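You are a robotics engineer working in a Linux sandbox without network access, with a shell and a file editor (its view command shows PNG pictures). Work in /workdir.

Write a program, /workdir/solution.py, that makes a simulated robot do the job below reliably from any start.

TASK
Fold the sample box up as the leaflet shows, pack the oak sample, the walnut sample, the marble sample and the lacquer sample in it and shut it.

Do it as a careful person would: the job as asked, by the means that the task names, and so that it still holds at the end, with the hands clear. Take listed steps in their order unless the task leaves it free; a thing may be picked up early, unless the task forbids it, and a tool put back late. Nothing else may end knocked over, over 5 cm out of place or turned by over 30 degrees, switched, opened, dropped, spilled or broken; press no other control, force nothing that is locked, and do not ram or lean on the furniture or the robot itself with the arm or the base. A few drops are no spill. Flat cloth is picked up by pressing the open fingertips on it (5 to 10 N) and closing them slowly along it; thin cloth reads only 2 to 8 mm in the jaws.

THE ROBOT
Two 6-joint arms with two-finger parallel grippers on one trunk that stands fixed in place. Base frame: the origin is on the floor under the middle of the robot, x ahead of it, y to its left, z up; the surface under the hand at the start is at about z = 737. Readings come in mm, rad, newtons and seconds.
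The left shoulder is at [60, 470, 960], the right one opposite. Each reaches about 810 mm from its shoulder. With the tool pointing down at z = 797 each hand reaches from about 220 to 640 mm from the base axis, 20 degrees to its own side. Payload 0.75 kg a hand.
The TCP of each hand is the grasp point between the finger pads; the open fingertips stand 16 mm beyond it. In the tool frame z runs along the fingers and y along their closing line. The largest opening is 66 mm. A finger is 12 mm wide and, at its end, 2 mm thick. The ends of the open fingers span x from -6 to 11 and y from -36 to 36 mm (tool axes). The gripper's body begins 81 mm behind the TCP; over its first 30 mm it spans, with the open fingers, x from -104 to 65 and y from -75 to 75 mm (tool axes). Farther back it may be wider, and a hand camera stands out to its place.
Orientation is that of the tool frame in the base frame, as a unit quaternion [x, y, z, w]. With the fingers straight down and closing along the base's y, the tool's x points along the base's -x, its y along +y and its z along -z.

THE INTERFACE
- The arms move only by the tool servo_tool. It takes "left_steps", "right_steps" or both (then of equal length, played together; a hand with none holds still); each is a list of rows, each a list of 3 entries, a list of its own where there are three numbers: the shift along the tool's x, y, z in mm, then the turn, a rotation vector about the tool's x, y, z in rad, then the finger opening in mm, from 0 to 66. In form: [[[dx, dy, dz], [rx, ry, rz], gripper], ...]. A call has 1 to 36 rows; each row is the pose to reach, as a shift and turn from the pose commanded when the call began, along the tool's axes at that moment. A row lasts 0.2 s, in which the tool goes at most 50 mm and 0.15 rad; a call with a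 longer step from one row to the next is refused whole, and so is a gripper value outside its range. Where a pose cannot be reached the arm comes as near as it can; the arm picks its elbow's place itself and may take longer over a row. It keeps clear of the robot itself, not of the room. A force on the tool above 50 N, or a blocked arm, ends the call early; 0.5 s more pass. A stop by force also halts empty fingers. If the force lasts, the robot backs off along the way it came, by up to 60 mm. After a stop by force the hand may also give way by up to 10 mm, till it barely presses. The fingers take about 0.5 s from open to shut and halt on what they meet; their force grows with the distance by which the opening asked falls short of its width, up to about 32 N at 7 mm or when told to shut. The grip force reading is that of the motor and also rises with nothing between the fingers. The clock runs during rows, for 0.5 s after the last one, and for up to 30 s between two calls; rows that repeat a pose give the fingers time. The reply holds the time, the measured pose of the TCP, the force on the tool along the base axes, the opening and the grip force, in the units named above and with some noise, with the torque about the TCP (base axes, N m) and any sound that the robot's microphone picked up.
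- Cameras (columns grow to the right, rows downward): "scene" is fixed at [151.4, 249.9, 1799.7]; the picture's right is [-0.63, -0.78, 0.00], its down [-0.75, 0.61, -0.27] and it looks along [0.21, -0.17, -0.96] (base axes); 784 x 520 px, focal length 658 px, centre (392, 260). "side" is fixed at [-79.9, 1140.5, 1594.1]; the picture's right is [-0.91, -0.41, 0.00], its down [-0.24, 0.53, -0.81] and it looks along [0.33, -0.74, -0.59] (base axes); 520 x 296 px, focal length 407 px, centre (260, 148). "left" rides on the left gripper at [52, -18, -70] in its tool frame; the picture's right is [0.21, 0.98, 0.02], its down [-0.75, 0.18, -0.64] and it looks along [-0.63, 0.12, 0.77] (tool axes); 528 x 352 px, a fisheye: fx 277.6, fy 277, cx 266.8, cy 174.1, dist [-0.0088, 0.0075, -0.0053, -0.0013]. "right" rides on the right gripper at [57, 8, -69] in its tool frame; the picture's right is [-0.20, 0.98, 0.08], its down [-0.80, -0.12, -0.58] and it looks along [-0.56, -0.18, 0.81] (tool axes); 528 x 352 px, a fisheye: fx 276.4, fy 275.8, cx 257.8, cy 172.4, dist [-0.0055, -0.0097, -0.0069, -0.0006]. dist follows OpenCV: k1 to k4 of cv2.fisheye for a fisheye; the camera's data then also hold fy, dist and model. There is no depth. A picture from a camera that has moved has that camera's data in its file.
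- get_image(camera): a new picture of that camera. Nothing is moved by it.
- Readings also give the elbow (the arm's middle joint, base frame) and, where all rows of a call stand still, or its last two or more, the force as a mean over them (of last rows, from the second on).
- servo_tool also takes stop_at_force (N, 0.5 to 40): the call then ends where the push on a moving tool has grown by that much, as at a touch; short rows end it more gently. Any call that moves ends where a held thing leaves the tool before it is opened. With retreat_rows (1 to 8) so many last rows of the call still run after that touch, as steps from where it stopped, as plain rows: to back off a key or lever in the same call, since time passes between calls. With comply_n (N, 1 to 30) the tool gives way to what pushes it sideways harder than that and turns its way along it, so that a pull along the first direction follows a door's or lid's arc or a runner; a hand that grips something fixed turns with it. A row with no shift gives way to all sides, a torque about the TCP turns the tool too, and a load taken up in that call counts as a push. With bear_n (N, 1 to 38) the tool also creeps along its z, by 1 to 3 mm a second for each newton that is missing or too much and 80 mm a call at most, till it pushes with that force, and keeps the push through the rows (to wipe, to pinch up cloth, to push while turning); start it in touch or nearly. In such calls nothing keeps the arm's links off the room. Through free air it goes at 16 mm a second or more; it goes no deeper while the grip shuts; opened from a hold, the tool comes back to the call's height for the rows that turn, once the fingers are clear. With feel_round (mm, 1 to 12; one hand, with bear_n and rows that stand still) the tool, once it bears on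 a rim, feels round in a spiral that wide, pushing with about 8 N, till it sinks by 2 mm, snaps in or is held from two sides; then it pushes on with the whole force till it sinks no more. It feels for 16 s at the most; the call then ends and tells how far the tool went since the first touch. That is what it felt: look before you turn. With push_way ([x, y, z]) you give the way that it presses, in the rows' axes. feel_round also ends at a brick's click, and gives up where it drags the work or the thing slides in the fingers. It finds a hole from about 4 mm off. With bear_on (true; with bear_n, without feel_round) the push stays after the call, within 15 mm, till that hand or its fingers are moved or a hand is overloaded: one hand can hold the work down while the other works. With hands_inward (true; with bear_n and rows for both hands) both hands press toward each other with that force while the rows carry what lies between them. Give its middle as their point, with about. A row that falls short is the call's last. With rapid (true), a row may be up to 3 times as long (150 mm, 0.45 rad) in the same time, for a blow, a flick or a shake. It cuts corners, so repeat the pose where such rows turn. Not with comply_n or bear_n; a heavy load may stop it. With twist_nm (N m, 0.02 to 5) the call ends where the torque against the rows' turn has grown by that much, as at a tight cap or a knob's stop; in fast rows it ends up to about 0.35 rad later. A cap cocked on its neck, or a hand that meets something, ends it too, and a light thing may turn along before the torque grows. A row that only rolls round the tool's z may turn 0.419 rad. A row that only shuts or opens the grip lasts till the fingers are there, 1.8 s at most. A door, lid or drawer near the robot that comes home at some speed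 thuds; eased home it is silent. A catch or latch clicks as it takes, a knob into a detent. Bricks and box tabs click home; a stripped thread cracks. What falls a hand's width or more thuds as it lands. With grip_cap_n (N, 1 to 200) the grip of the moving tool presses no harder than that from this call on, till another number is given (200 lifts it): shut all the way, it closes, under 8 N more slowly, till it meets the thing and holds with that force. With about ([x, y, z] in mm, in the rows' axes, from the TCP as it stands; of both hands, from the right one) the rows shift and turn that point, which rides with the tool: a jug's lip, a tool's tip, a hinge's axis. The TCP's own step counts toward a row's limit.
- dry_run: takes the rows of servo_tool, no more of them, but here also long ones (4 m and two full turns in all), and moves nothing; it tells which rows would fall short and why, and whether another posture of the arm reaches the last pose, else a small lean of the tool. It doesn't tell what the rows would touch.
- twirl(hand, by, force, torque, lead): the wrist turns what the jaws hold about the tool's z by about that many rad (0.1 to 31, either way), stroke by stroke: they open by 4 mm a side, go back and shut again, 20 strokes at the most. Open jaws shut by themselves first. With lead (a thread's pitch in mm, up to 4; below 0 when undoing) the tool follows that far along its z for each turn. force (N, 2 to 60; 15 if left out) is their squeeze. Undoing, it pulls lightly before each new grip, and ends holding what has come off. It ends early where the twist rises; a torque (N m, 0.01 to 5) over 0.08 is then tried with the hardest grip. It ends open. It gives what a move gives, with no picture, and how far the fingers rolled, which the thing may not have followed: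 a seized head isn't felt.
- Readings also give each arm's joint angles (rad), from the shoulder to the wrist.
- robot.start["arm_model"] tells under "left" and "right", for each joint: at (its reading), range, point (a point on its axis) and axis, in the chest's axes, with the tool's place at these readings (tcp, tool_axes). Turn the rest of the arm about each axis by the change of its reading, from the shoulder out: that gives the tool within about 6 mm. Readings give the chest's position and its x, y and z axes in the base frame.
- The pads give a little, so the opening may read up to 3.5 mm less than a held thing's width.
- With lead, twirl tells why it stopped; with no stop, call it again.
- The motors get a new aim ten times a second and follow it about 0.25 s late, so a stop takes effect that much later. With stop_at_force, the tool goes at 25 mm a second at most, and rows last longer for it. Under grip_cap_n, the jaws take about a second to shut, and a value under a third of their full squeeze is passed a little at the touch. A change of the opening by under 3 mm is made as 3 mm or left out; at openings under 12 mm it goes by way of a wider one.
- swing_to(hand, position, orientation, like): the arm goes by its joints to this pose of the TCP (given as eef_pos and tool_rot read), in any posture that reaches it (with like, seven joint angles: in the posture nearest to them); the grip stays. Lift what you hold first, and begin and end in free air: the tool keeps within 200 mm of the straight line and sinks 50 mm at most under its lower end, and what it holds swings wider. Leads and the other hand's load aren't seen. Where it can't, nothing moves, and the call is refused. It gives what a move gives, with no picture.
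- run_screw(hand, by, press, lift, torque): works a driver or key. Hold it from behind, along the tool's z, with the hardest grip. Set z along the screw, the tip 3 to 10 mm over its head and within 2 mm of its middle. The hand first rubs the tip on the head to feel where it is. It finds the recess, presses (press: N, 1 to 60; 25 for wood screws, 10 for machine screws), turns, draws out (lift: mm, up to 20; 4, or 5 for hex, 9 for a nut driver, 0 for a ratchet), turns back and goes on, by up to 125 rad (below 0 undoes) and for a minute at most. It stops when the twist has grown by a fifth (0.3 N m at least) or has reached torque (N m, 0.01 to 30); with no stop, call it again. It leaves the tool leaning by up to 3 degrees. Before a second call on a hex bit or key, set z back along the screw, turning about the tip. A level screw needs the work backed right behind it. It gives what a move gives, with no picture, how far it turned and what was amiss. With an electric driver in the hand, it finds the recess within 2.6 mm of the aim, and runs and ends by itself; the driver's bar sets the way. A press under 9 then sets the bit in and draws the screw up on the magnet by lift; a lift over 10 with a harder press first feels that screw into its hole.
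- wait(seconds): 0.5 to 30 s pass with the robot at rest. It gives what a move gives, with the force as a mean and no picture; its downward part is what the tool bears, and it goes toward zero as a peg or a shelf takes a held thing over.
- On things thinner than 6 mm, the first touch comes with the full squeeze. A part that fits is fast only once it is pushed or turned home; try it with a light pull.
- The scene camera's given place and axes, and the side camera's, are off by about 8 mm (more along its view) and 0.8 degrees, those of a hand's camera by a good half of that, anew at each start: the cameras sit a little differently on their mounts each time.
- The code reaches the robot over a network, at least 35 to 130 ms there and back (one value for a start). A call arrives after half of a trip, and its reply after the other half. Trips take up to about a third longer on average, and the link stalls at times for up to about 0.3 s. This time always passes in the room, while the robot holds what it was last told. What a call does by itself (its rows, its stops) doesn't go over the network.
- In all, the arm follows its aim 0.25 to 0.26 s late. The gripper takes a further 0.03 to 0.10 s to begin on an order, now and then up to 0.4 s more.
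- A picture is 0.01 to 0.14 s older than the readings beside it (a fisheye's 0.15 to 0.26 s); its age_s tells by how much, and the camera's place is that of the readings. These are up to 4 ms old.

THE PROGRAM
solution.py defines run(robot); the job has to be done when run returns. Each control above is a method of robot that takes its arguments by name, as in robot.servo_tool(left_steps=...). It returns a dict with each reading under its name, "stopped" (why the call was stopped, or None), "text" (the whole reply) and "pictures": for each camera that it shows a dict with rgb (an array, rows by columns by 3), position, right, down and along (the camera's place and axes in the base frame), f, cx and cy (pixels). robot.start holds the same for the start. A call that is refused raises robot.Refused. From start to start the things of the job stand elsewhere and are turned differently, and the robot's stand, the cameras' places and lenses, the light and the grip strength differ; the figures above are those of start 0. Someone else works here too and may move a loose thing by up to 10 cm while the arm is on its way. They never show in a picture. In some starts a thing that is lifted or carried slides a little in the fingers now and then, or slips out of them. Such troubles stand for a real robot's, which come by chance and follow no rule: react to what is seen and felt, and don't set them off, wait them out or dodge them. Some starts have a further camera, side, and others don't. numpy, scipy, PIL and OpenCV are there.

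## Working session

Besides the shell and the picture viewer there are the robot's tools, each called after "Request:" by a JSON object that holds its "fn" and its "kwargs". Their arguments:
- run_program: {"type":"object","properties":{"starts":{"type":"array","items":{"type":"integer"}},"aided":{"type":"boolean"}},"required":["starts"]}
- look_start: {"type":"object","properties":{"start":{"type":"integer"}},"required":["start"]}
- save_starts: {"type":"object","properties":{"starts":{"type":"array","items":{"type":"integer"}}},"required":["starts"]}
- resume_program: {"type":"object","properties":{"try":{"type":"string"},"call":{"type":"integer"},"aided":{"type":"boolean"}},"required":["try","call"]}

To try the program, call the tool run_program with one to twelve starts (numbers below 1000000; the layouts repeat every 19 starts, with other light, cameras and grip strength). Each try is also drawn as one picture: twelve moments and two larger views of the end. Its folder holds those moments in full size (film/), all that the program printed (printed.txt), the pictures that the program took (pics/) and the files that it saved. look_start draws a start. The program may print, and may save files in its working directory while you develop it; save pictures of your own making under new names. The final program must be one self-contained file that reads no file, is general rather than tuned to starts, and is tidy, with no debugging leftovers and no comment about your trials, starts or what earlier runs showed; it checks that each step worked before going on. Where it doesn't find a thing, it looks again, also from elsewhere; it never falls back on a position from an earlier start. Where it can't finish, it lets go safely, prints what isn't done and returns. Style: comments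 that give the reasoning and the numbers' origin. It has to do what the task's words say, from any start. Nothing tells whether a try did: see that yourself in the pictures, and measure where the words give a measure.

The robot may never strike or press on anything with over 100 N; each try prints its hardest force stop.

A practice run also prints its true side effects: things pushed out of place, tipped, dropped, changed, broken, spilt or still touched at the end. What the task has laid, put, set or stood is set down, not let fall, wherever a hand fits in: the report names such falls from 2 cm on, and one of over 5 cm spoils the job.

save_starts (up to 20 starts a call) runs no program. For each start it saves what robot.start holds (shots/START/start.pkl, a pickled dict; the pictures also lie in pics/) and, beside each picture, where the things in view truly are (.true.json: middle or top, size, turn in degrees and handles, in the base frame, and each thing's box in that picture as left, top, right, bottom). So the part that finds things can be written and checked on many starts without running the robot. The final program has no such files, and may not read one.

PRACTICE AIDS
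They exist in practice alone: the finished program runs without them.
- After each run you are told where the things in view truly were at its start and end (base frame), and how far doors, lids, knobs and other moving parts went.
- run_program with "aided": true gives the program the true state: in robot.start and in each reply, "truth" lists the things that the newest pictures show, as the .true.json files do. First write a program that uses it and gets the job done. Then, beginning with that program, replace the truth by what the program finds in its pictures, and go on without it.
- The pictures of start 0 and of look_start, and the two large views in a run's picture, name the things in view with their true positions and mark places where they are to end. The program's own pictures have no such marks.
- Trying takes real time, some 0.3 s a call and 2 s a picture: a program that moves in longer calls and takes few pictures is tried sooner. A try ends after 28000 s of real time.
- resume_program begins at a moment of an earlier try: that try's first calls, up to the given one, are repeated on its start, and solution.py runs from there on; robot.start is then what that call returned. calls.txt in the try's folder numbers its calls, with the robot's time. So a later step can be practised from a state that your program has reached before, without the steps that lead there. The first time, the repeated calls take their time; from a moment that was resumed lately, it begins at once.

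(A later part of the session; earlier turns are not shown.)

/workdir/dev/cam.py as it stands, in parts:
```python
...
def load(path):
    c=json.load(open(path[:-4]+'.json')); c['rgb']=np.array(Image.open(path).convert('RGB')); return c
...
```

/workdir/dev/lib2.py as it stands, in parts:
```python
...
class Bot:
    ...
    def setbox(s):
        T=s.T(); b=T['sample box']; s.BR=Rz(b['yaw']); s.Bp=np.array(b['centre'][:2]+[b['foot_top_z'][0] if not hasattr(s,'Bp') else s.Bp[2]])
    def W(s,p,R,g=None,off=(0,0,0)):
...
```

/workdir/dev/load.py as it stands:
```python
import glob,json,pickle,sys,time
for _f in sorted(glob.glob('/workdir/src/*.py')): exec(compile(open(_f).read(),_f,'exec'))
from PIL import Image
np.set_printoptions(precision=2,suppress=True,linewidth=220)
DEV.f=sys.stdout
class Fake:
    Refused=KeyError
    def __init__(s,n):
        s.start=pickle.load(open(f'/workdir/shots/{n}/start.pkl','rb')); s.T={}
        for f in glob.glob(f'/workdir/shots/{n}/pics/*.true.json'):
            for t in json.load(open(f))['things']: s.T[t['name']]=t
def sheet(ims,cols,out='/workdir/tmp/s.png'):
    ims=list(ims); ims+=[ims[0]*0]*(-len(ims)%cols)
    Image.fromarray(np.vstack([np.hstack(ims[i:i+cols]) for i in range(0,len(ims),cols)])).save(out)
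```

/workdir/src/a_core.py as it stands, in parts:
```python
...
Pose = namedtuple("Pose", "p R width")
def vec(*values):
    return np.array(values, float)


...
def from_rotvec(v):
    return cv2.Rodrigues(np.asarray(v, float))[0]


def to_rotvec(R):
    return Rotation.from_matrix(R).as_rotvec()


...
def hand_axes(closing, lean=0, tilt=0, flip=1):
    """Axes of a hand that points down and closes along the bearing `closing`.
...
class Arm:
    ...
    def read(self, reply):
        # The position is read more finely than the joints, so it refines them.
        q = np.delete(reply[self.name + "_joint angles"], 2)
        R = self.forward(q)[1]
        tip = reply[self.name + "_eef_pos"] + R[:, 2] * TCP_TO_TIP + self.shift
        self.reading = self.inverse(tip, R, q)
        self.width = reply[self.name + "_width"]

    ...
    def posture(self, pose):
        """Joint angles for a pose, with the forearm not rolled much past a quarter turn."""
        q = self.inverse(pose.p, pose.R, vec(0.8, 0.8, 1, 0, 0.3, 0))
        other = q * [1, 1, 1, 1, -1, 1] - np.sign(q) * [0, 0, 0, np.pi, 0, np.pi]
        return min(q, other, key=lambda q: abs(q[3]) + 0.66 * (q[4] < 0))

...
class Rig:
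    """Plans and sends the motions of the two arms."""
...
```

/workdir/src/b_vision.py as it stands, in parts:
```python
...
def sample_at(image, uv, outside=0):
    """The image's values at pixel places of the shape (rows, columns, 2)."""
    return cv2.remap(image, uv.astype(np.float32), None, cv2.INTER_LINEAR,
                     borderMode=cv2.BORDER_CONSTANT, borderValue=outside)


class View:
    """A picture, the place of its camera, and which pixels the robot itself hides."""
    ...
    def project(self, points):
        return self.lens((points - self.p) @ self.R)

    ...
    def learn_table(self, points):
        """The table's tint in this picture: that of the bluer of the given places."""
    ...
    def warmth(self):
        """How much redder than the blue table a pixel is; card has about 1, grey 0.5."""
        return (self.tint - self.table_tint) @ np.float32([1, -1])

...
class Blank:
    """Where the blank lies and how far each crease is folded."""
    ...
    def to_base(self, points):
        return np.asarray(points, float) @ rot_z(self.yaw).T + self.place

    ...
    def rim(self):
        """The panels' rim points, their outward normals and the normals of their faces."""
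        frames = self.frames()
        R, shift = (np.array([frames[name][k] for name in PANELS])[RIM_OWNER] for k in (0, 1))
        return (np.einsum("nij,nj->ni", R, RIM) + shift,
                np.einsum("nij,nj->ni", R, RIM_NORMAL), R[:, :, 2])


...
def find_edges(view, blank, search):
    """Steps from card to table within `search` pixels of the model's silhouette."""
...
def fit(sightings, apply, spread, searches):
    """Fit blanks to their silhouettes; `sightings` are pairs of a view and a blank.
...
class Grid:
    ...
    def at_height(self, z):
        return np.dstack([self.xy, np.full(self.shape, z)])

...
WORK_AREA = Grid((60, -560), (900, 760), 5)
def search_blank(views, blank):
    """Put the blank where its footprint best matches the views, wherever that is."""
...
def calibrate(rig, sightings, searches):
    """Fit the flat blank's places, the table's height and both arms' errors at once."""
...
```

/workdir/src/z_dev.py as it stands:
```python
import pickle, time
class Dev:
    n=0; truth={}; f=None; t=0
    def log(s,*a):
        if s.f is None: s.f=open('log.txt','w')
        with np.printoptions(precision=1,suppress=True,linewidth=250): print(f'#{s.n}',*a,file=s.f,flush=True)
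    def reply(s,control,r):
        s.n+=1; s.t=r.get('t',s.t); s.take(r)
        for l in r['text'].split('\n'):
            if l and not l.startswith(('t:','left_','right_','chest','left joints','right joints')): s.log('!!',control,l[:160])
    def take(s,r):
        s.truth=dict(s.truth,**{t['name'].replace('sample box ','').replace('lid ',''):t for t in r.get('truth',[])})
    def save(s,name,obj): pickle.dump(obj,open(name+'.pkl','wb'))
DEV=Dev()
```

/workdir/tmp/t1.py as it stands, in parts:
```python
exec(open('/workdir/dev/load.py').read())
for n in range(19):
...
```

Request:
{"fn": "run_program", "kwargs": {"starts": [12,5,10,16,1,33], "aided": true}}

```text
start 12: the program ran to its end; ended at 60 s after 28 calls; force stops 0; side effects: none; picture: runs/051_start12/film.png
truly, at the start (base frame, mm): sample box middle [275.0, 244.0, 739.0], turned 43.0 degrees; oak sample middle [517.0, 18.0, 746.0], turned -51.0 degrees; sample box inside top [274.0, 245.0, 740.0], turned 43.0 degrees; walnut sample middle [426.0, 23.0, 746.0], turned -90.0 degrees; marble sample middle [566.0, 128.0, 746.0], turned -27.0 degrees; lacquer sample middle [546.0, 226.0, 746.0], turned -101.0 degrees; leaflet middle [486.0, 574.0, 870.0], turned -42.0 degrees; sample box right side middle [360.0, 323.0, 739.0], turned to 0.0 degrees (shut 90.0, open 0.0); sample box right back ear middle [284.0, 403.0, 739.0], turned to 0.0 degrees (shut 90.0, open 0.0); sample box left front ear middle [268.0, 83.0, 739.0], turned to -0.0 degrees (shut 90.0, open 0.0); sample box right front ear middle [437.0, 241.0, 739.0], turned to -0.0 degrees (shut 90.0, open 0.0); sample box inner wall middle [388.0, 123.0, 739.0], turned to 0.0 degrees (shut 90.0, open 0.0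); sample box wall top middle [370.0, 143.0, 739.0], turned to -0.0 degrees (shut 90.0, open 0.0); sample box right lid wing middle [202.0, 476.0, 739.0], turned to 0.0 degrees (shut 90.0, open 0.0); sample box back wall middle [200.0, 324.0, 739.0], turned to -0.0 degrees (shut 90.0, open 0.0); sample box front wall middle [351.0, 163.0, 739.0], turned to -0.0 degrees (shut 90.0, open 0.0)
truly, at the end (base frame, mm): sample box middle [275.0, 244.0, 739.0], turned 43.0 degrees; oak sample middle [517.0, 18.0, 746.0], turned -51.0 degrees; sample box inside top [274.0, 245.0, 740.0], turned 43.0 degrees; walnut sample middle [426.0, 23.0, 746.0], turned -90.0 degrees; marble sample middle [566.0, 128.0, 746.0], turned -27.0 degrees; lacquer sample middle [546.0, 226.0, 746.0], turned -101.0 degrees; sample box right side middle [360.0, 323.0, 739.0], turned to 0.0 degrees (shut 90.0, open 0.0); sample box right back ear middle [284.0, 403.0, 739.0], turned to 0.0 degrees (shut 90.0, open 0.0); sample box back wall middle [200.0, 324.0, 739.0], turned to -0.0 degrees (shut 90.0, open 0.0); sample box right front ear middle [437.0, 241.0, 739.0], turned to -0.0 degrees (shut 90.0, open 0.0); sample box right lid wing middle [202.0, 476.0, 739.0], turned to 0.0 degrees (shut 90.0, open 0.0); sample box front wall middle [351.0, 163.0, 739.0], turned to -0.0 degrees (shut 90.0, open 0.0); sample box lid middle [127.0, 401.0, 739.0], turned to 0.0 degrees (shut 90.0, open 0.0); sample box left side middle [191.0, 164.0, 739.0], turned to 0.0 degrees (shut 90.0, open 0.0); sample box left back ear middle [116.0, 245.0, 739.0], turned to 0.0 degrees (shut 90.0, open 0.0); sample box wall top middle [370.0, 143.0, 739.0], turned to -0.0 degrees (shut 90.0, open 0.0)
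truly, parts that move: sample box right side turns from 90 (shut) to 0 (open) degrees: 0 at the start, 0 to 0 on the way, 0 at the end; sample box right back ear turns from 90 (shut) to 0 (open) degrees: 0 at the start, 0 to 0 on the way, 0 at the end; sample box left front ear turns from 90 (shut) to 0 (open) degrees: -0 at the start, -0 to -0 on the way, -0 at the end; sample box right front ear turns from 90 (shut) to 0 (open) degrees: -0 at the start, -0 to -0 on the way, -0 at the end; sample box inner wall turns from 90 (shut) to 0 (open) degrees: 0 at the start, 0 to 0 on the way, 0 at the end; sample box wall top turns from 90 (shut) to 0 (open) degrees: -0 at the start, -0 to -0 on the way, -0 at the end; sample box right lid wing turns from 90 (shut) to 0 (open) degrees: 0 at the start, 0 to 0 on the way, 0 at the end; sample box back wall turns from 90 (shut) to 0 (open) degrees: -0 at the start, -0 to -0 on the way, -0 at the end

start 5: the program ran to its end; ended at 54 s after 28 calls; force stops 0; side effects: none; picture: runs/051_start5/film.png
truly, at the start (base frame, mm): sample box middle [304.0, 249.0, 746.0], turned 48.0 degrees; oak sample middle [579.0, 3.0, 753.0], turned 156.0 degrees; sample box inside top [303.0, 250.0, 748.0], turned 48.0 degrees; walnut sample middle [547.0, -100.0, 753.0], turned -81.0 degrees; marble sample middle [604.0, 117.0, 753.0], turned -145.0 degrees; lacquer sample middle [442.0, -23.0, 753.0], turned 88.0 degrees; sample box left front ear middle [311.0, 88.0, 746.0], turned to -0.0 degrees (shut 90.0, open 0.0); sample box inner wall middle [427.0, 140.0, 746.0], turned to 0.0 degrees (shut 90.0, open 0.0); sample box wall top middle [407.0, 157.0, 746.0], turned to -0.0 degrees (shut 90.0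, open 0.0); sample box front wall middle [387.0, 176.0, 746.0], turned to -0.0 degrees (shut 90.0, open 0.0); sample box right side middle [381.0, 336.0, 746.0], turned to 0.0 degrees (shut 90.0, open 0.0); sample box right front ear middle [465.0, 261.0, 746.0], turned to -0.0 degrees (shut 90.0, open 0.0); sample box left side middle [227.0, 163.0, 746.0], turned to 0.0 degrees (shut 90.0, open 0.0); sample box back wall middle [221.0, 323.0, 746.0], turned to -0.0 degrees (shut 90.0, open 0.0); sample box right back ear middle [298.0, 409.0, 746.0], turned to 0.0 degrees (shut 90.0, open 0.0); sample box left back ear middle [145.0, 236.0, 746.0], turned to 0.0 degrees (shut 90.0, open 0.0)
truly, at the end (base frame, mm): sample box middle [304.0, 249.0, 746.0], turned 48.0 degrees; oak sample middle [579.0, 3.0, 753.0], turned 156.0 degrees; sample box inside top [303.0, 250.0, 748.0], turned 48.0 degrees; walnut sample middle [547.0, -100.0, 753.0], turned -81.0 degrees; marble sample middle [604.0, 117.0, 753.0], turned -145.0 degrees; lacquer sample middle [442.0, -23.0, 753.0], turned 88.0 degrees; sample box back wall middle [221.0, 323.0, 746.0], turned to -0.0 degrees (shut 90.0, open 0.0); sample box right back ear middle [298.0, 409.0, 746.0], turned to 0.0 degrees (shut 90.0, open 0.0); sample box right side middle [381.0, 336.0, 746.0], turned to 0.0 degrees (shut 90.0, open 0.0); sample box lid middle [142.0, 393.0, 746.0], turned to 0.0 degrees (shut 90.0, open 0.0); sample box right lid wing middle [210.0, 474.0, 746.0], turned to 0.0 degrees (shut 90.0, open 0.0); sample box left back ear middle [145.0, 236.0, 746.0], turned to 0.0 degrees (shut 90.0, open 0.0); sample box left side middle [227.0, 163.0, 746.0], turned to 0.0 degrees (shut 90.0, open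 0.0); sample box front wall middle [387.0, 176.0, 746.0], turned to -0.0 degrees (shut 90.0, open 0.0); sample box right front ear middle [465.0, 261.0, 746.0], turned to -0.0 degrees (shut 90.0, open 0.0); sample box wall top middle [407.0, 157.0, 746.0], turned to -0.0 degrees (shut 90.0, open 0.0)
truly, parts that move: sample box left front ear turns from 90 (shut) to 0 (open) degrees: -0 at the start, -0 to -0 on the way, -0 at the end; sample box inner wall turns from 90 (shut) to 0 (open) degrees: 0 at the start, 0 to 0 on the way, 0 at the end; sample box wall top turns from 90 (shut) to 0 (open) degrees: -0 at the start, -0 to -0 on the way, -0 at the end; sample box front wall turns from 90 (shut) to 0 (open) degrees: -0 at the start, -0 to -0 on the way, -0 at the end; sample box right side turns from 90 (shut) to 0 (open) degrees: 0 at the start, 0 to 0 on the way, 0 at the end; sample box right front ear turns from 90 (shut) to 0 (open) degrees: -0 at the start, -0 to -0 on the way, -0 at the end; sample box left side turns from 90 (shut) to 0 (open) degrees: 0 at the start, 0 to 0 on the way, 0 at the end; sample box back wall turns from 90 (shut) to 0 (open) degrees: -0 at the start, -0 to -0 on the way, -0 at the end

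start 10: the program ran to its end; ended at 62 s after 30 calls; force stops 0; side effects: none; picture: runs/051_start10/film.png
truly, at the start (base frame, mm): sample box middle [321.0, 123.0, 738.0], turned 24.0 degrees; oak sample middle [631.0, -154.0, 745.0], turned 67.0 degrees; sample box inside top [321.0, 124.0, 740.0], turned 24.0 degrees; walnut sample middle [515.0, 144.0, 745.0], turned -55.0 degrees; marble sample middle [453.0, -104.0, 745.0], turned -92.0 degrees; lacquer sample middle [536.0, -8.0, 745.0], turned 119.0 degrees; sample box inner wall middle [389.0, -28.0, 738.0], turned to 0.0 degrees (shut 90.0, open 0.0); sample box wall top middle [378.0, -3.0, 738.0], turned to -0.0 degrees (shut 90.0, open 0.0); sample box front wall middle [367.0, 22.0, 738.0], turned to -0.0 degrees (shut 90.0, open 0.0); sample box left front ear middle [262.0, -27.0, 738.0], turned to -0.0 degrees (shut 90.0, open 0.0); sample box right front ear middle [473.0, 68.0, 738.0], turned to -0.0 degrees (shut 90.0, open 0.0); sample box back wall middle [276.0, 224.0, 738.0], turned to -0.0 degrees (shut 90.0, open 0.0); sample box right side middle [427.0, 170.0, 738.0], turned to 0.0 degrees (shut 90.0, open 0.0); sample box right back ear middle [381.0, 271.0, 738.0], turned to 0.0 degrees (shut 90.0, open 0.0); sample box left side middle [216.0, 75.0, 738.0], turned to 0.0 degrees (shut 90.0, open 0.0); sample box left back ear middle [171.0, 176.0, 738.0], turned to 0.0 degrees (shut 90.0, open 0.0)
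truly, at the end (base frame, mm): sample box middle [321.0, 123.0, 738.0], turned 24.0 degrees; oak sample middle [631.0, -154.0, 745.0], turned 67.0 degrees; sample box inside top [321.0, 124.0, 740.0], turned 24.0 degrees; walnut sample middle [515.0, 144.0, 745.0], turned -55.0 degrees; marble sample middle [453.0, -104.0, 745.0], turned -92.0 degrees; lacquer sample middle [536.0, -8.0, 745.0], turned 119.0 degrees; sample box right lid wing middle [327.0, 366.0, 738.0], turned to 0.0 degrees (shut 90.0, open 0.0); sample box lid middle [232.0, 320.0, 738.0], turned to 0.0 degrees (shut 90.0, open 0.0); sample box right back ear middle [381.0, 271.0, 738.0], turned to 0.0 degrees (shut 90.0, open 0.0); sample box back wall middle [276.0, 224.0, 738.0], turned to -0.0 degrees (shut 90.0, open 0.0); sample box lid flap middle [191.0, 412.0, 738.0], turned to 0.0 degrees (shut 90.0, open 0.0); sample box left lid wing middle [135.0, 279.0, 738.0], turned to 0.0 degrees (shut 90.0, open 0.0); sample box left back ear middle [171.0, 176.0, 738.0], turned to 0.0 degrees (shut 90.0, open 0.0); sample box right side middle [427.0, 170.0, 738.0], turned to 0.0 degrees (shut 90.0, open 0.0); leaflet middle [585.0, 408.0, 869.0], turned -50.0 degrees; sample box left side middle [216.0, 75.0, 738.0], turned to 0.0 degrees (shut 90.0, open 0.0)
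truly, parts that move: sample box inner wall turns from 90 (shut) to 0 (open) degrees: 0 at the start, 0 to 0 on the way, 0 at the end; sample box wall top turns from 90 (shut) to 0 (open) degrees: -0 at the start, -0 to -0 on the way, -0 at the end; sample box front wall turns from 90 (shut) to 0 (open) degrees: -0 at the start, -0 to -0 on the way, -0 at the end; sample box left front ear turns from 90 (shut) to 0 (open) degrees: -0 at the start, -0 to -0 on the way, -0 at the end; sample box right front ear turns from 90 (shut) to 0 (open) degrees: -0 at the start, -0 to -0 on the way, -0 at the end; sample box back wall turns from 90 (shut) to 0 (open) degrees: -0 at the start, -0 to -0 on the way, -0 at the end; sample box right side turns from 90 (shut) to 0 (open) degrees: 0 at the start, 0 to 0 on the way, 0 at the end; sample box right back ear turns from 90 (shut) to 0 (open) degrees: 0 at the start, 0 to 0 on the way, 0 at the end

start 16: the program ran to its end; ended at 63 s after 28 calls; force stops 0; side effects: none; picture: runs/051_start16/film.png
truly, at the start (base frame, mm): sample box middle [477.0, 244.0, 733.0], turned -3.0 degrees; oak sample middle [411.0, -27.0, 740.0], turned -142.0 degrees; sample box inside top [477.0, 246.0, 734.0], turned -3.0 degrees; walnut sample middle [282.0, -92.0, 740.0], turned 72.0 degrees; marble sample middle [298.0, 6.0, 740.0], turned -16.0 degrees; lacquer sample middle [535.0, -5.0, 740.0], turned 61.0 degrees; sample box left side middle [361.0, 249.0, 733.0], turned to 0.0 degrees (shut 90.0, open 0.0); sample box left front ear middle [356.0, 137.0, 733.0], turned to -0.0 degrees (shut 90.0, open 0.0); sample box front wall middle [472.0, 133.0, 733.0], turned to -0.0 degrees (shut 90.0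, open 0.0); sample box left back ear middle [366.0, 359.0, 733.0], turned to 0.0 degrees (shut 90.0, open 0.0); sample box wall top middle [471.0, 106.0, 733.0], turned to -0.0 degrees (shut 90.0, open 0.0); sample box inner wall middle [469.0, 79.0, 733.0], turned to 0.0 degrees (shut 90.0, open 0.0); sample box back wall middle [482.0, 355.0, 733.0], turned to -0.0 degrees (shut 90.0, open 0.0); sample box right side middle [592.0, 239.0, 733.0], turned to 0.0 degrees (shut 90.0, open 0.0); sample box right front ear middle [587.0, 126.0, 733.0], turned to -0.0 degrees (shut 90.0, open 0.0); sample box left lid wing middle [381.0, 468.0, 733.0], turned to 0.0 degrees (shut 90.0, open 0.0)
truly, at the end (base frame, mm): sample box middle [477.0, 244.0, 733.0], turned -3.0 degrees; oak sample middle [411.0, -27.0, 740.0], turned -142.0 degrees; sample box inside top [477.0, 246.0, 734.0], turned -3.0 degrees; walnut sample middle [282.0, -92.0, 740.0], turned 72.0 degrees; marble sample middle [298.0, 6.0, 740.0], turned -16.0 degrees; lacquer sample middle [535.0, -5.0, 740.0], turned 61.0 degrees; sample box left back ear middle [366.0, 359.0, 733.0], turned to 0.0 degrees (shut 90.0, open 0.0); sample box left side middle [361.0, 249.0, 733.0], turned to 0.0 degrees (shut 90.0, open 0.0); sample box left lid wing middle [381.0, 468.0, 733.0], turned to 0.0 degrees (shut 90.0, open 0.0); sample box back wall middle [482.0, 355.0, 733.0], turned to -0.0 degrees (shut 90.0, open 0.0); sample box left front ear middle [356.0, 137.0, 733.0], turned to -0.0 degrees (shut 90.0, open 0.0); sample box lid middle [486.0, 460.0, 733.0], turned to 0.0 degrees (shut 90.0, open 0.0); sample box front wall middle [472.0, 133.0, 733.0], turned to -0.0 degrees (shut 90.0, open 0.0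); sample box wall top middle [471.0, 106.0, 733.0], turned to -0.0 degrees (shut 90.0, open 0.0); sample box inner wall middle [469.0, 79.0, 733.0], turned to 0.0 degrees (shut 90.0, open 0.0); sample box lid flap middle [491.0, 561.0, 733.0], turned to 0.0 degrees (shut 90.0, open 0.0)
truly, parts that move: sample box left side turns from 90 (shut) to 0 (open) degrees: 0 at the start, 0 to 0 on the way, 0 at the end; sample box left front ear turns from 90 (shut) to 0 (open) degrees: -0 at the start, -0 to -0 on the way, -0 at the end; sample box front wall turns from 90 (shut) to 0 (open) degrees: -0 at the start, -0 to -0 on the way, -0 at the end; sample box left back ear turns from 90 (shut) to 0 (open) degrees: 0 at the start, 0 to 0 on the way, 0 at the end; sample box wall top turns from 90 (shut) to 0 (open) degrees: -0 at the start, -0 to -0 on the way, -0 at the end; sample box inner wall turns from 90 (shut) to 0 (open) degrees: 0 at the start, 0 to 0 on the way, 0 at the end; sample box back wall turns from 90 (shut) to 0 (open) degrees: -0 at the start, -0 to -0 on the way, -0 at the end; sample box right side turns from 90 (shut) to 0 (open) degrees: 0 at the start, 0 to 0 on the way, 0 at the end

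start 1: the program ran to its end; ended at 57 s after 28 calls; force stops 0; side effects: none; picture: runs/051_start1/film.png
truly, at the start (base frame, mm): sample box middle [373.0, 129.0, 738.0], turned -12.0 degrees; oak sample middle [449.0, -283.0, 745.0], turned 145.0 degrees; sample box inside top [373.0, 130.0, 740.0], turned -12.0 degrees; walnut sample middle [561.0, -149.0, 745.0], turned -105.0 degrees; marble sample middle [254.0, -151.0, 745.0], turned -112.0 degrees; lacquer sample middle [224.0, -258.0, 745.0], turned 69.0 degrees; sample box left front ear middle [237.0, 42.0, 738.0], turned to -0.0 degrees (shut 90.0, open 0.0); sample box front wall middle [350.0, 20.0, 738.0], turned to -0.0 degrees (shut 90.0, open 0.0); sample box left side middle [260.0, 152.0, 738.0], turned to 0.0 degrees (shut 90.0, open 0.0); sample box wall top middle [345.0, -7.0, 738.0], turned to -0.0 degrees (shut 90.0, open 0.0); sample box inner wall middle [339.0, -33.0, 738.0], turned to 0.0 degrees (shut 90.0, open 0.0); sample box right front ear middle [463.0, -5.0, 738.0], turned to -0.0 degrees (shut 90.0, open 0.0); sample box left back ear middle [282.0, 260.0, 738.0], turned to 0.0 degrees (shut 90.0, open 0.0); sample box back wall middle [395.0, 237.0, 738.0], turned to -0.0 degrees (shut 90.0, open 0.0); sample box right side middle [486.0, 105.0, 738.0], turned to 0.0 degrees (shut 90.0, open 0.0); sample box right back ear middle [508.0, 213.0, 738.0], turned to 0.0 degrees (shut 90.0, open 0.0)
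truly, at the end (base frame, mm): sample box middle [373.0, 129.0, 738.0], turned -12.0 degrees; oak sample middle [449.0, -283.0, 745.0], turned 145.0 degrees; sample box inside top [373.0, 130.0, 740.0], turned -12.0 degrees; walnut sample middle [561.0, -149.0, 745.0], turned -105.0 degrees; marble sample middle [254.0, -151.0, 745.0], turned -112.0 degrees; lacquer sample middle [224.0, -258.0, 745.0], turned 69.0 degrees; sample box left lid wing middle [314.0, 365.0, 738.0], turned to 0.0 degrees (shut 90.0, open 0.0); sample box left back ear middle [282.0, 260.0, 738.0], turned to 0.0 degrees (shut 90.0, open 0.0); sample box lid middle [417.0, 340.0, 738.0], turned to 0.0 degrees (shut 90.0, open 0.0); sample box back wall middle [395.0, 237.0, 738.0], turned to -0.0 degrees (shut 90.0, open 0.0); sample box lid flap middle [437.0, 439.0, 738.0], turned to 0.0 degrees (shut 90.0, open 0.0); sample box left side middle [260.0, 152.0, 738.0], turned to 0.0 degrees (shut 90.0, open 0.0); sample box right lid wing middle [521.0, 322.0, 738.0], turned to 0.0 degrees (shut 90.0, open 0.0); sample box right back ear middle [508.0, 213.0, 738.0], turned to 0.0 degrees (shut 90.0, open 0.0); sample box left front ear middle [237.0, 42.0, 738.0], turned to -0.0 degrees (shut 90.0, open 0.0); sample box right side middle [486.0, 105.0, 738.0], turned to 0.0 degrees (shut 90.0, open 0.0)
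truly, parts that move: sample box left front ear turns from 90 (shut) to 0 (open) degrees: -0 at the start, -0 to -0 on the way, -0 at the end; sample box front wall turns from 90 (shut) to 0 (open) degrees: -0 at the start, -0 to -0 on the way, -0 at the end; sample box left side turns from 90 (shut) to 0 (open) degrees: 0 at the start, 0 to 0 on the way, 0 at the end; sample box wall top turns from 90 (shut) to 0 (open) degrees: -0 at the start, -0 to -0 on the way, -0 at the end; sample box inner wall turns from 90 (shut) to 0 (open) degrees: 0 at the start, 0 to 0 on the way, 0 at the end; sample box right front ear turns from 90 (shut) to 0 (open) degrees: -0 at the start, -0 to -0 on the way, -0 at the end; sample box left back ear turns from 90 (shut) to 0 (open) degrees: 0 at the start, 0 to 0 on the way, 0 at the end; sample box back wall turns from 90 (shut) to 0 (open) degrees: -0 at the start, -0 to -0 on the way, -0 at the end

start 33: the program ran to its end; ended at 64 s after 29 calls; force stops 0; side effects: none; picture: runs/051_start33/film.png
truly, at the start (base frame, mm): sample box middle [399.0, 244.0, 738.0], turned 7.0 degrees; oak sample middle [419.0, -22.0, 746.0], turned 65.0 degrees; sample box inside top [399.0, 246.0, 740.0], turned 7.0 degrees; walnut sample middle [294.0, -173.0, 746.0], turned -64.0 degrees; marble sample middle [284.0, -68.0, 746.0], turned 9.0 degrees; lacquer sample middle [429.0, -147.0, 746.0], turned 75.0 degrees; sample box front wall middle [413.0, 134.0, 738.0], turned to -0.0 degrees (shut 90.0, open 0.0); sample box wall top middle [417.0, 107.0, 738.0], turned to -0.0 degrees (shut 90.0, open 0.0); sample box right side middle [514.0, 259.0, 738.0], turned to 0.0 degrees (shut 90.0, open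 0.0); sample box left side middle [285.0, 229.0, 738.0], turned to 0.0 degrees (shut 90.0, open 0.0); sample box back wall middle [385.0, 354.0, 738.0], turned to -0.0 degrees (shut 90.0, open 0.0); sample box inner wall middle [420.0, 80.0, 738.0], turned to 0.0 degrees (shut 90.0, open 0.0); sample box right front ear middle [528.0, 147.0, 738.0], turned to -0.0 degrees (shut 90.0, open 0.0); sample box left front ear middle [299.0, 118.0, 738.0], turned to -0.0 degrees (shut 90.0, open 0.0); sample box right back ear middle [500.0, 368.0, 738.0], turned to 0.0 degrees (shut 90.0, open 0.0); sample box left back ear middle [271.0, 339.0, 738.0], turned to 0.0 degrees (shut 90.0, open 0.0)
truly, at the end (base frame, mm): sample box middle [399.0, 244.0, 738.0], turned 7.0 degrees; oak sample middle [419.0, -22.0, 746.0], turned 65.0 degrees; sample box inside top [399.0, 246.0, 740.0], turned 7.0 degrees; walnut sample middle [294.0, -173.0, 746.0], turned -64.0 degrees; marble sample middle [284.0, -68.0, 746.0], turned 9.0 degrees; lacquer sample middle [429.0, -147.0, 746.0], turned 75.0 degrees; sample box left back ear middle [271.0, 339.0, 738.0], turned to 0.0 degrees (shut 90.0, open 0.0); sample box back wall middle [385.0, 354.0, 738.0], turned to -0.0 degrees (shut 90.0, open 0.0); sample box left side middle [285.0, 229.0, 738.0], turned to 0.0 degrees (shut 90.0, open 0.0); sample box left lid wing middle [267.0, 448.0, 738.0], turned to 0.0 degrees (shut 90.0, open 0.0); sample box lid middle [372.0, 459.0, 738.0], turned to 0.0 degrees (shut 90.0, open 0.0); sample box left front ear middle [299.0, 118.0, 738.0], turned to -0.0 degrees (shut 90.0, open 0.0); sample box right back ear middle [500.0, 368.0, 738.0], turned to 0.0 degrees (shut 90.0, open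 0.0); sample box front wall middle [413.0, 134.0, 738.0], turned to -0.0 degrees (shut 90.0, open 0.0); sample box right side middle [514.0, 259.0, 738.0], turned to 0.0 degrees (shut 90.0, open 0.0); sample box right lid wing middle [477.0, 475.0, 738.0], turned to 0.0 degrees (shut 90.0, open 0.0)
truly, parts that move: sample box front wall turns from 90 (shut) to 0 (open) degrees: -0 at the start, -0 to -0 on the way, -0 at the end; sample box wall top turns from 90 (shut) to 0 (open) degrees: -0 at the start, -0 to -0 on the way, -0 at the end; sample box right side turns from 90 (shut) to 0 (open) degrees: 0 at the start, 0 to 0 on the way, 0 at the end; sample box left side turns from 90 (shut) to 0 (open) degrees: 0 at the start, 0 to 0 on the way, 0 at the end; sample box back wall turns from 90 (shut) to 0 (open) degrees: -0 at the start, -0 to -0 on the way, -0 at the end; sample box inner wall turns from 90 (shut) to 0 (open) degrees: 0 at the start, 0 to 0 on the way, 0 at the end; sample box right front ear turns from 90 (shut) to 0 (open) degrees: -0 at the start, -0 to -0 on the way, -0 at the end; sample box left front ear turns from 90 (shut) to 0 (open) degrees: -0 at the start, -0 to -0 on the way, -0 at the end
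```

```bash
cd /workdir; cat runs/051_start12/log.txt | grep -v '!!'; grep -h '!!' runs/051_start12/log.txt | head -3; grep -E 'skip|tight' runs/051*/log.txt
```

```text
#3 plan look left (0, 1) 48 48
#4 [ 0.1 -1.1 -0.5] [140.4 409.4 970.3] [ 0.6 -0.6  2.4  0.   1.7  0. ]
#5 plan look left (0, 1) 48 48
#6 [ 1.4 -0.6  1.7] [ 228.2  267.3 1020.3] [ 1.1 -0.2  1.9 -0.3  1.6 -1.1]
#7 plan look left (0, 1) 48 48
#8 [0.2 0.4 0.4] [329.2 152.5 970.3] [ 1.   0.1  1.8 -0.3  1.1 -2. ]
#9 plan look left (24, 1) 48 48
#10 [-1.1  0.4  0.9] [ 390.8   98.7 1036.9] [ 0.8  0.5  1.   0.   1.7 -0. ]
#11 plan look left (0, 1) 48 48
#12 [0.4 0.  0.1] [366.3 164.2 940.3] [0.6 0.4 1.5 0.3 1.5 1.1]
#13 plan look left (0, 1) 48 48
#14 [-0.2  1.4  0.1] [242.1 303.6 920.3] [ 0.4 -0.4  2.4  0.4  1.   1.7]
#16 skip 250
#16 plan look right (36, 1) 48 48
#17 [-0.3  0.8 -0. ] [ 213.9   88.9 1011.9] [1.1 0.4 1.2 0.5 1.1 0.9]
#18 plan look right (12, 1) 48 48
#19 [-0.1 -0.7 -0.4] [336.   88.  980.1] [1.  0.7 0.8 0.3 1.2 2. ]
#20 plan look right (24, 1) 48 48
#21 [-1.7 -0.8  0.2] [ 393.6  -70.1 1036.9] [0.9 0.6 0.7 0.  1.8 0. ]
#22 plan look right (24, 1) 48 48
#23 [-0.5 -0.6 -1.8] [291.7  76.4 957. ] [ 1.3  0.7  1.  -0.4  1.3 -1.1]
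#24 plan look right (24, 1) 48 48
#25 [ 0.6 -1.5  1.5] [201.5 189.  932.1] [ 1.5  0.8  0.9 -0.4  0.9 -1.9]
#28 36.15048027038574 59.5
#5 !! get_image taken
#7 !! get_image taken
#9 !! get_image taken
runs/051_start1/log.txt:#16 skip 250
runs/051_start12/log.txt:#16 skip 250
runs/051_start16/log.txt:#16 skip 250
runs/051_start33/log.txt:#16 skip 250
runs/051_start5/log.txt:#16 skip 250
```

```bash
cd /workdir && sed -i "s/'left joints','right joints'))/'left joints','right joints','taken'))/" src/z_dev.py && cat >> dev/load.py <<'E'
def replay(d):
    rec,T=pickle.load(open(d+'/rec.pkl','rb'))
    class R: start=rec[0]
    rig=Rig(R); V0=[View(p,rig,getattr(rig,k,None)) for k,p in rec[0]['pictures'].items()]; M={v.arm.name:v.on_tool for v in V0 if v.arm}; V=[]
    def home(a): a.reading=a.posture(Pose(vec(290,330*a.side,960),hand_axes(90),66))
    for r in rec[1:]:
        (k,p),=r['pictures'].items(); [home(a) for a in rig.arms]; a=getattr(rig,k,None)
        if a:
            Rt=from_rotvec(to_rotvec(vec(p['right'],p['down'],p['along']).T))@M[k][1].T; a.reading=a.posture(Pose(p['position']-Rt@M[k][0],Rt,66))
        V.append(View(p,rig,a))
    V0=[v for v in V0 if v.learn_table(WORK_AREA.at_height(737)) is not None]
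    for v in V: v.learn_table(WORK_AREA.at_height(737))
    return rig,V0,V,T
def overlay(v,b,e=None):
    im=v.rgb.copy(); im[v.hidden>0]=im[v.hidden>0]//2+[60,0,0]
    for u in v.project(b.rim()[0]): cv2.circle(im,tuple(np.round(np.clip(u,-999,999)).astype(int).tolist()),0,(255,0,255),-1)
    for u in (e or find_edges(v,b,4)).uv: cv2.circle(im,tuple(np.round(u).astype(int).tolist()),1,(0,255,0),-1)
    return im
E
cat > tmp/t2.py <<'E'
exec(open('/workdir/dev/load.py').read())
for d in sorted(glob.glob('runs/051*')):
    rig,V0,V,T=replay(d); t0=time.time()
    b=Blank([0,0,737],0); search_blank(V0,b); S=[(v,b) for v in V0+V if v.arm]
    m,n,sd=calibrate(rig,S,(40,30,20,10,5,3,3)); t=T['sample box']
    print(d,b.place-[*t['centre'][:2],t['foot_top_z'][0]],round(b.yaw-t['yaw'],1),m,n,round(np.median(abs(DEV.fit['miss'])),2),sd[30:],round(time.time()-t0,1))
    for a in rig.arms: print('  ',a.offset*1000,a.shift,a.mount*[1,1,1,1e3,1e3,1e3])
    print('   card warmth',np.array([np.median(sample_at(v.warmth(),v.project(b.to_base(np.mgrid[-80:80:10,-170:300:10,3:4].T[0])))[sample_at(v.hidden,v.project(b.to_base(np.mgrid[-80:80:10,-170:300:10,3:4].T[0])),1)==0]) for v in V]))
    print('   table',np.array([v.table_tint[0]-v.table_tint[1] for v in V]))
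    if d.endswith('t10'): sheet([overlay(v,b) for v in V[:12:2]],3)
E
python3 tmp/t2.py
```

```text
runs/051_start1 [ 0.34  6.91 -0.8 ] 1.2 1578 1606 0.21 [1.44 1.17 1.3  0.17] 1.1
   [  7.14   7.51  -6.76 -62.09  17.87  22.61] [ 0.01 -0.18 -0.07] [-0.7   0.31  0.84 -2.6   5.02 -1.47]
   [ 17.35  29.4  -28.65 -30.17  -9.36   8.27] [-0.01  0.17  0.08] [-2.53 -0.72 -6.55  9.71  4.97  0.46]
   card warmth [0.65 0.66 0.65 0.64 0.67 0.66 0.64 0.65 0.64 0.64 0.62 0.67]
   table [-0.24 -0.24 -0.24 -0.26 -0.25 -0.25 -0.33 -0.32 -0.33 -0.32 -0.31 -0.38]
runs/051_start10 [-1.83 -0.82  0.67] 0.4 1236 1389 0.14 [1.84 1.23 1.22 0.16] 1.1
   [ 18.76   1.48  -0.67 -50.76   3.66 -89.06] [ 0.01 -1.03 -0.29] [-5.42  2.56  4.6  -1.64 -6.63  5.36]
   [ 14.43   6.74  -5.06 -44.51   0.91   6.03] [0.   1.02 0.28] [ 2.9  -1.67  0.17 -2.79 -6.47  1.16]
   card warmth [0.59 0.58 0.48 0.57 0.59 0.6  0.6  0.6  0.58 0.58 0.59 0.6  0.65]
   table [-0.22 -0.21 -0.19 -0.2  -0.21 -0.23 -0.3  -0.31 -0.31 -0.31 -0.31 -0.32 -0.36]
runs/051_start12 [ 2.57 -3.59  1.41] -0.7 1077 1159 0.2 [2.26 1.24 1.09 0.16] 1.0
   [ 32.85   7.67 -11.38 -49.03 -15.89  -6.48] [-0.01 -0.74 -0.17] [ 3.61  0.66 -2.54  8.64  1.13 -0.15]
   [  3.7    9.84  -1.38 -48.99  26.53 -59.99] [0.01 0.73 0.15] [ 3.35  4.77 -3.18  6.56  3.35 -4.9 ]
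   card warmth [0.66 0.67 0.65 0.65 0.67 0.67 0.74 0.74 0.75 0.73 0.71 0.62]
   table [-0.32 -0.32 -0.31 -0.32 -0.33 -0.32 -0.31 -0.33 -0.33 -0.31 -0.3  -0.33]
runs/051_start16 [-0.53  1.17  1.42] 0.7 1614 1841 0.29 [1.67 1.04 1.62 0.15] 1.1
   [-27.68   2.14  -4.87  67.76  10.16  25.93] [ 0.04 -0.92 -0.71] [ 0.86 -3.89  0.68  1.09  6.03 -0.54]
   [ 29.76  37.07 -31.22 -98.03  -1.94  58.02] [-0.04  0.92  0.78] [-0.41  2.6  -3.6   8.03 -1.7   2.8 ]
   card warmth [0.6  0.62 0.61 0.64 0.6  0.6  0.58 0.58 0.59 0.58 0.58 0.7 ]
   table [-0.22 -0.25 -0.26 -0.27 -0.23 -0.22 -0.25 -0.26 -0.26 -0.25 -0.25 -0.37]
runs/051_start33 [ 2.1  -0.52  1.18] 0.1 1785 1824 0.26 [1.41 1.03 1.17 0.15] 1.1
   [  4.86  -7.6    8.5  -12.69 -24.26  48.05] [-0.   -0.8   0.19] [ 2.41 -1.26  0.21  2.41  7.25 -2.77]
   [ 12.51   5.36  -6.64 -51.11   1.65  -1.96] [-0.    0.81 -0.21] [ 0.77  1.61 -0.58  8.34  0.36 -0.51]
   card warmth [0.77 0.78 0.79 0.81 0.79 0.78 0.74 0.74 0.77 0.72 0.73 0.8 ]
   table [-0.35 -0.35 -0.38 -0.39 -0.37 -0.35 -0.37 -0.37 -0.39 -0.35 -0.36 -0.34]
runs/051_start5 [-2.8   1.4   0.52] 0.3 1301 1320 0.16 [1.8  1.16 1.07 0.14] 1.1
   [ 18.56   6.56  -4.44 -48.83   9.63 -57.9 ] [-0.03 -0.1  -0.02] [ 2.45 -5.99 -4.67 -0.35 -1.95  5.15]
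   [-14.98 -10.27   6.96  38.97  14.68  69.77] [ 0.02  0.1  -0.12] [ 1.6   3.59 -2.29  1.94 -2.84  3.24]
   card warmth [0.84 0.88 0.86 0.85 0.88 0.86 0.89 0.9  0.91 0.9  0.9  0.84]
   table [-0.22 -0.25 -0.22 -0.23 -0.23 -0.22 -0.32 -0.34 -0.35 -0.34 -0.33 -0.28]
```

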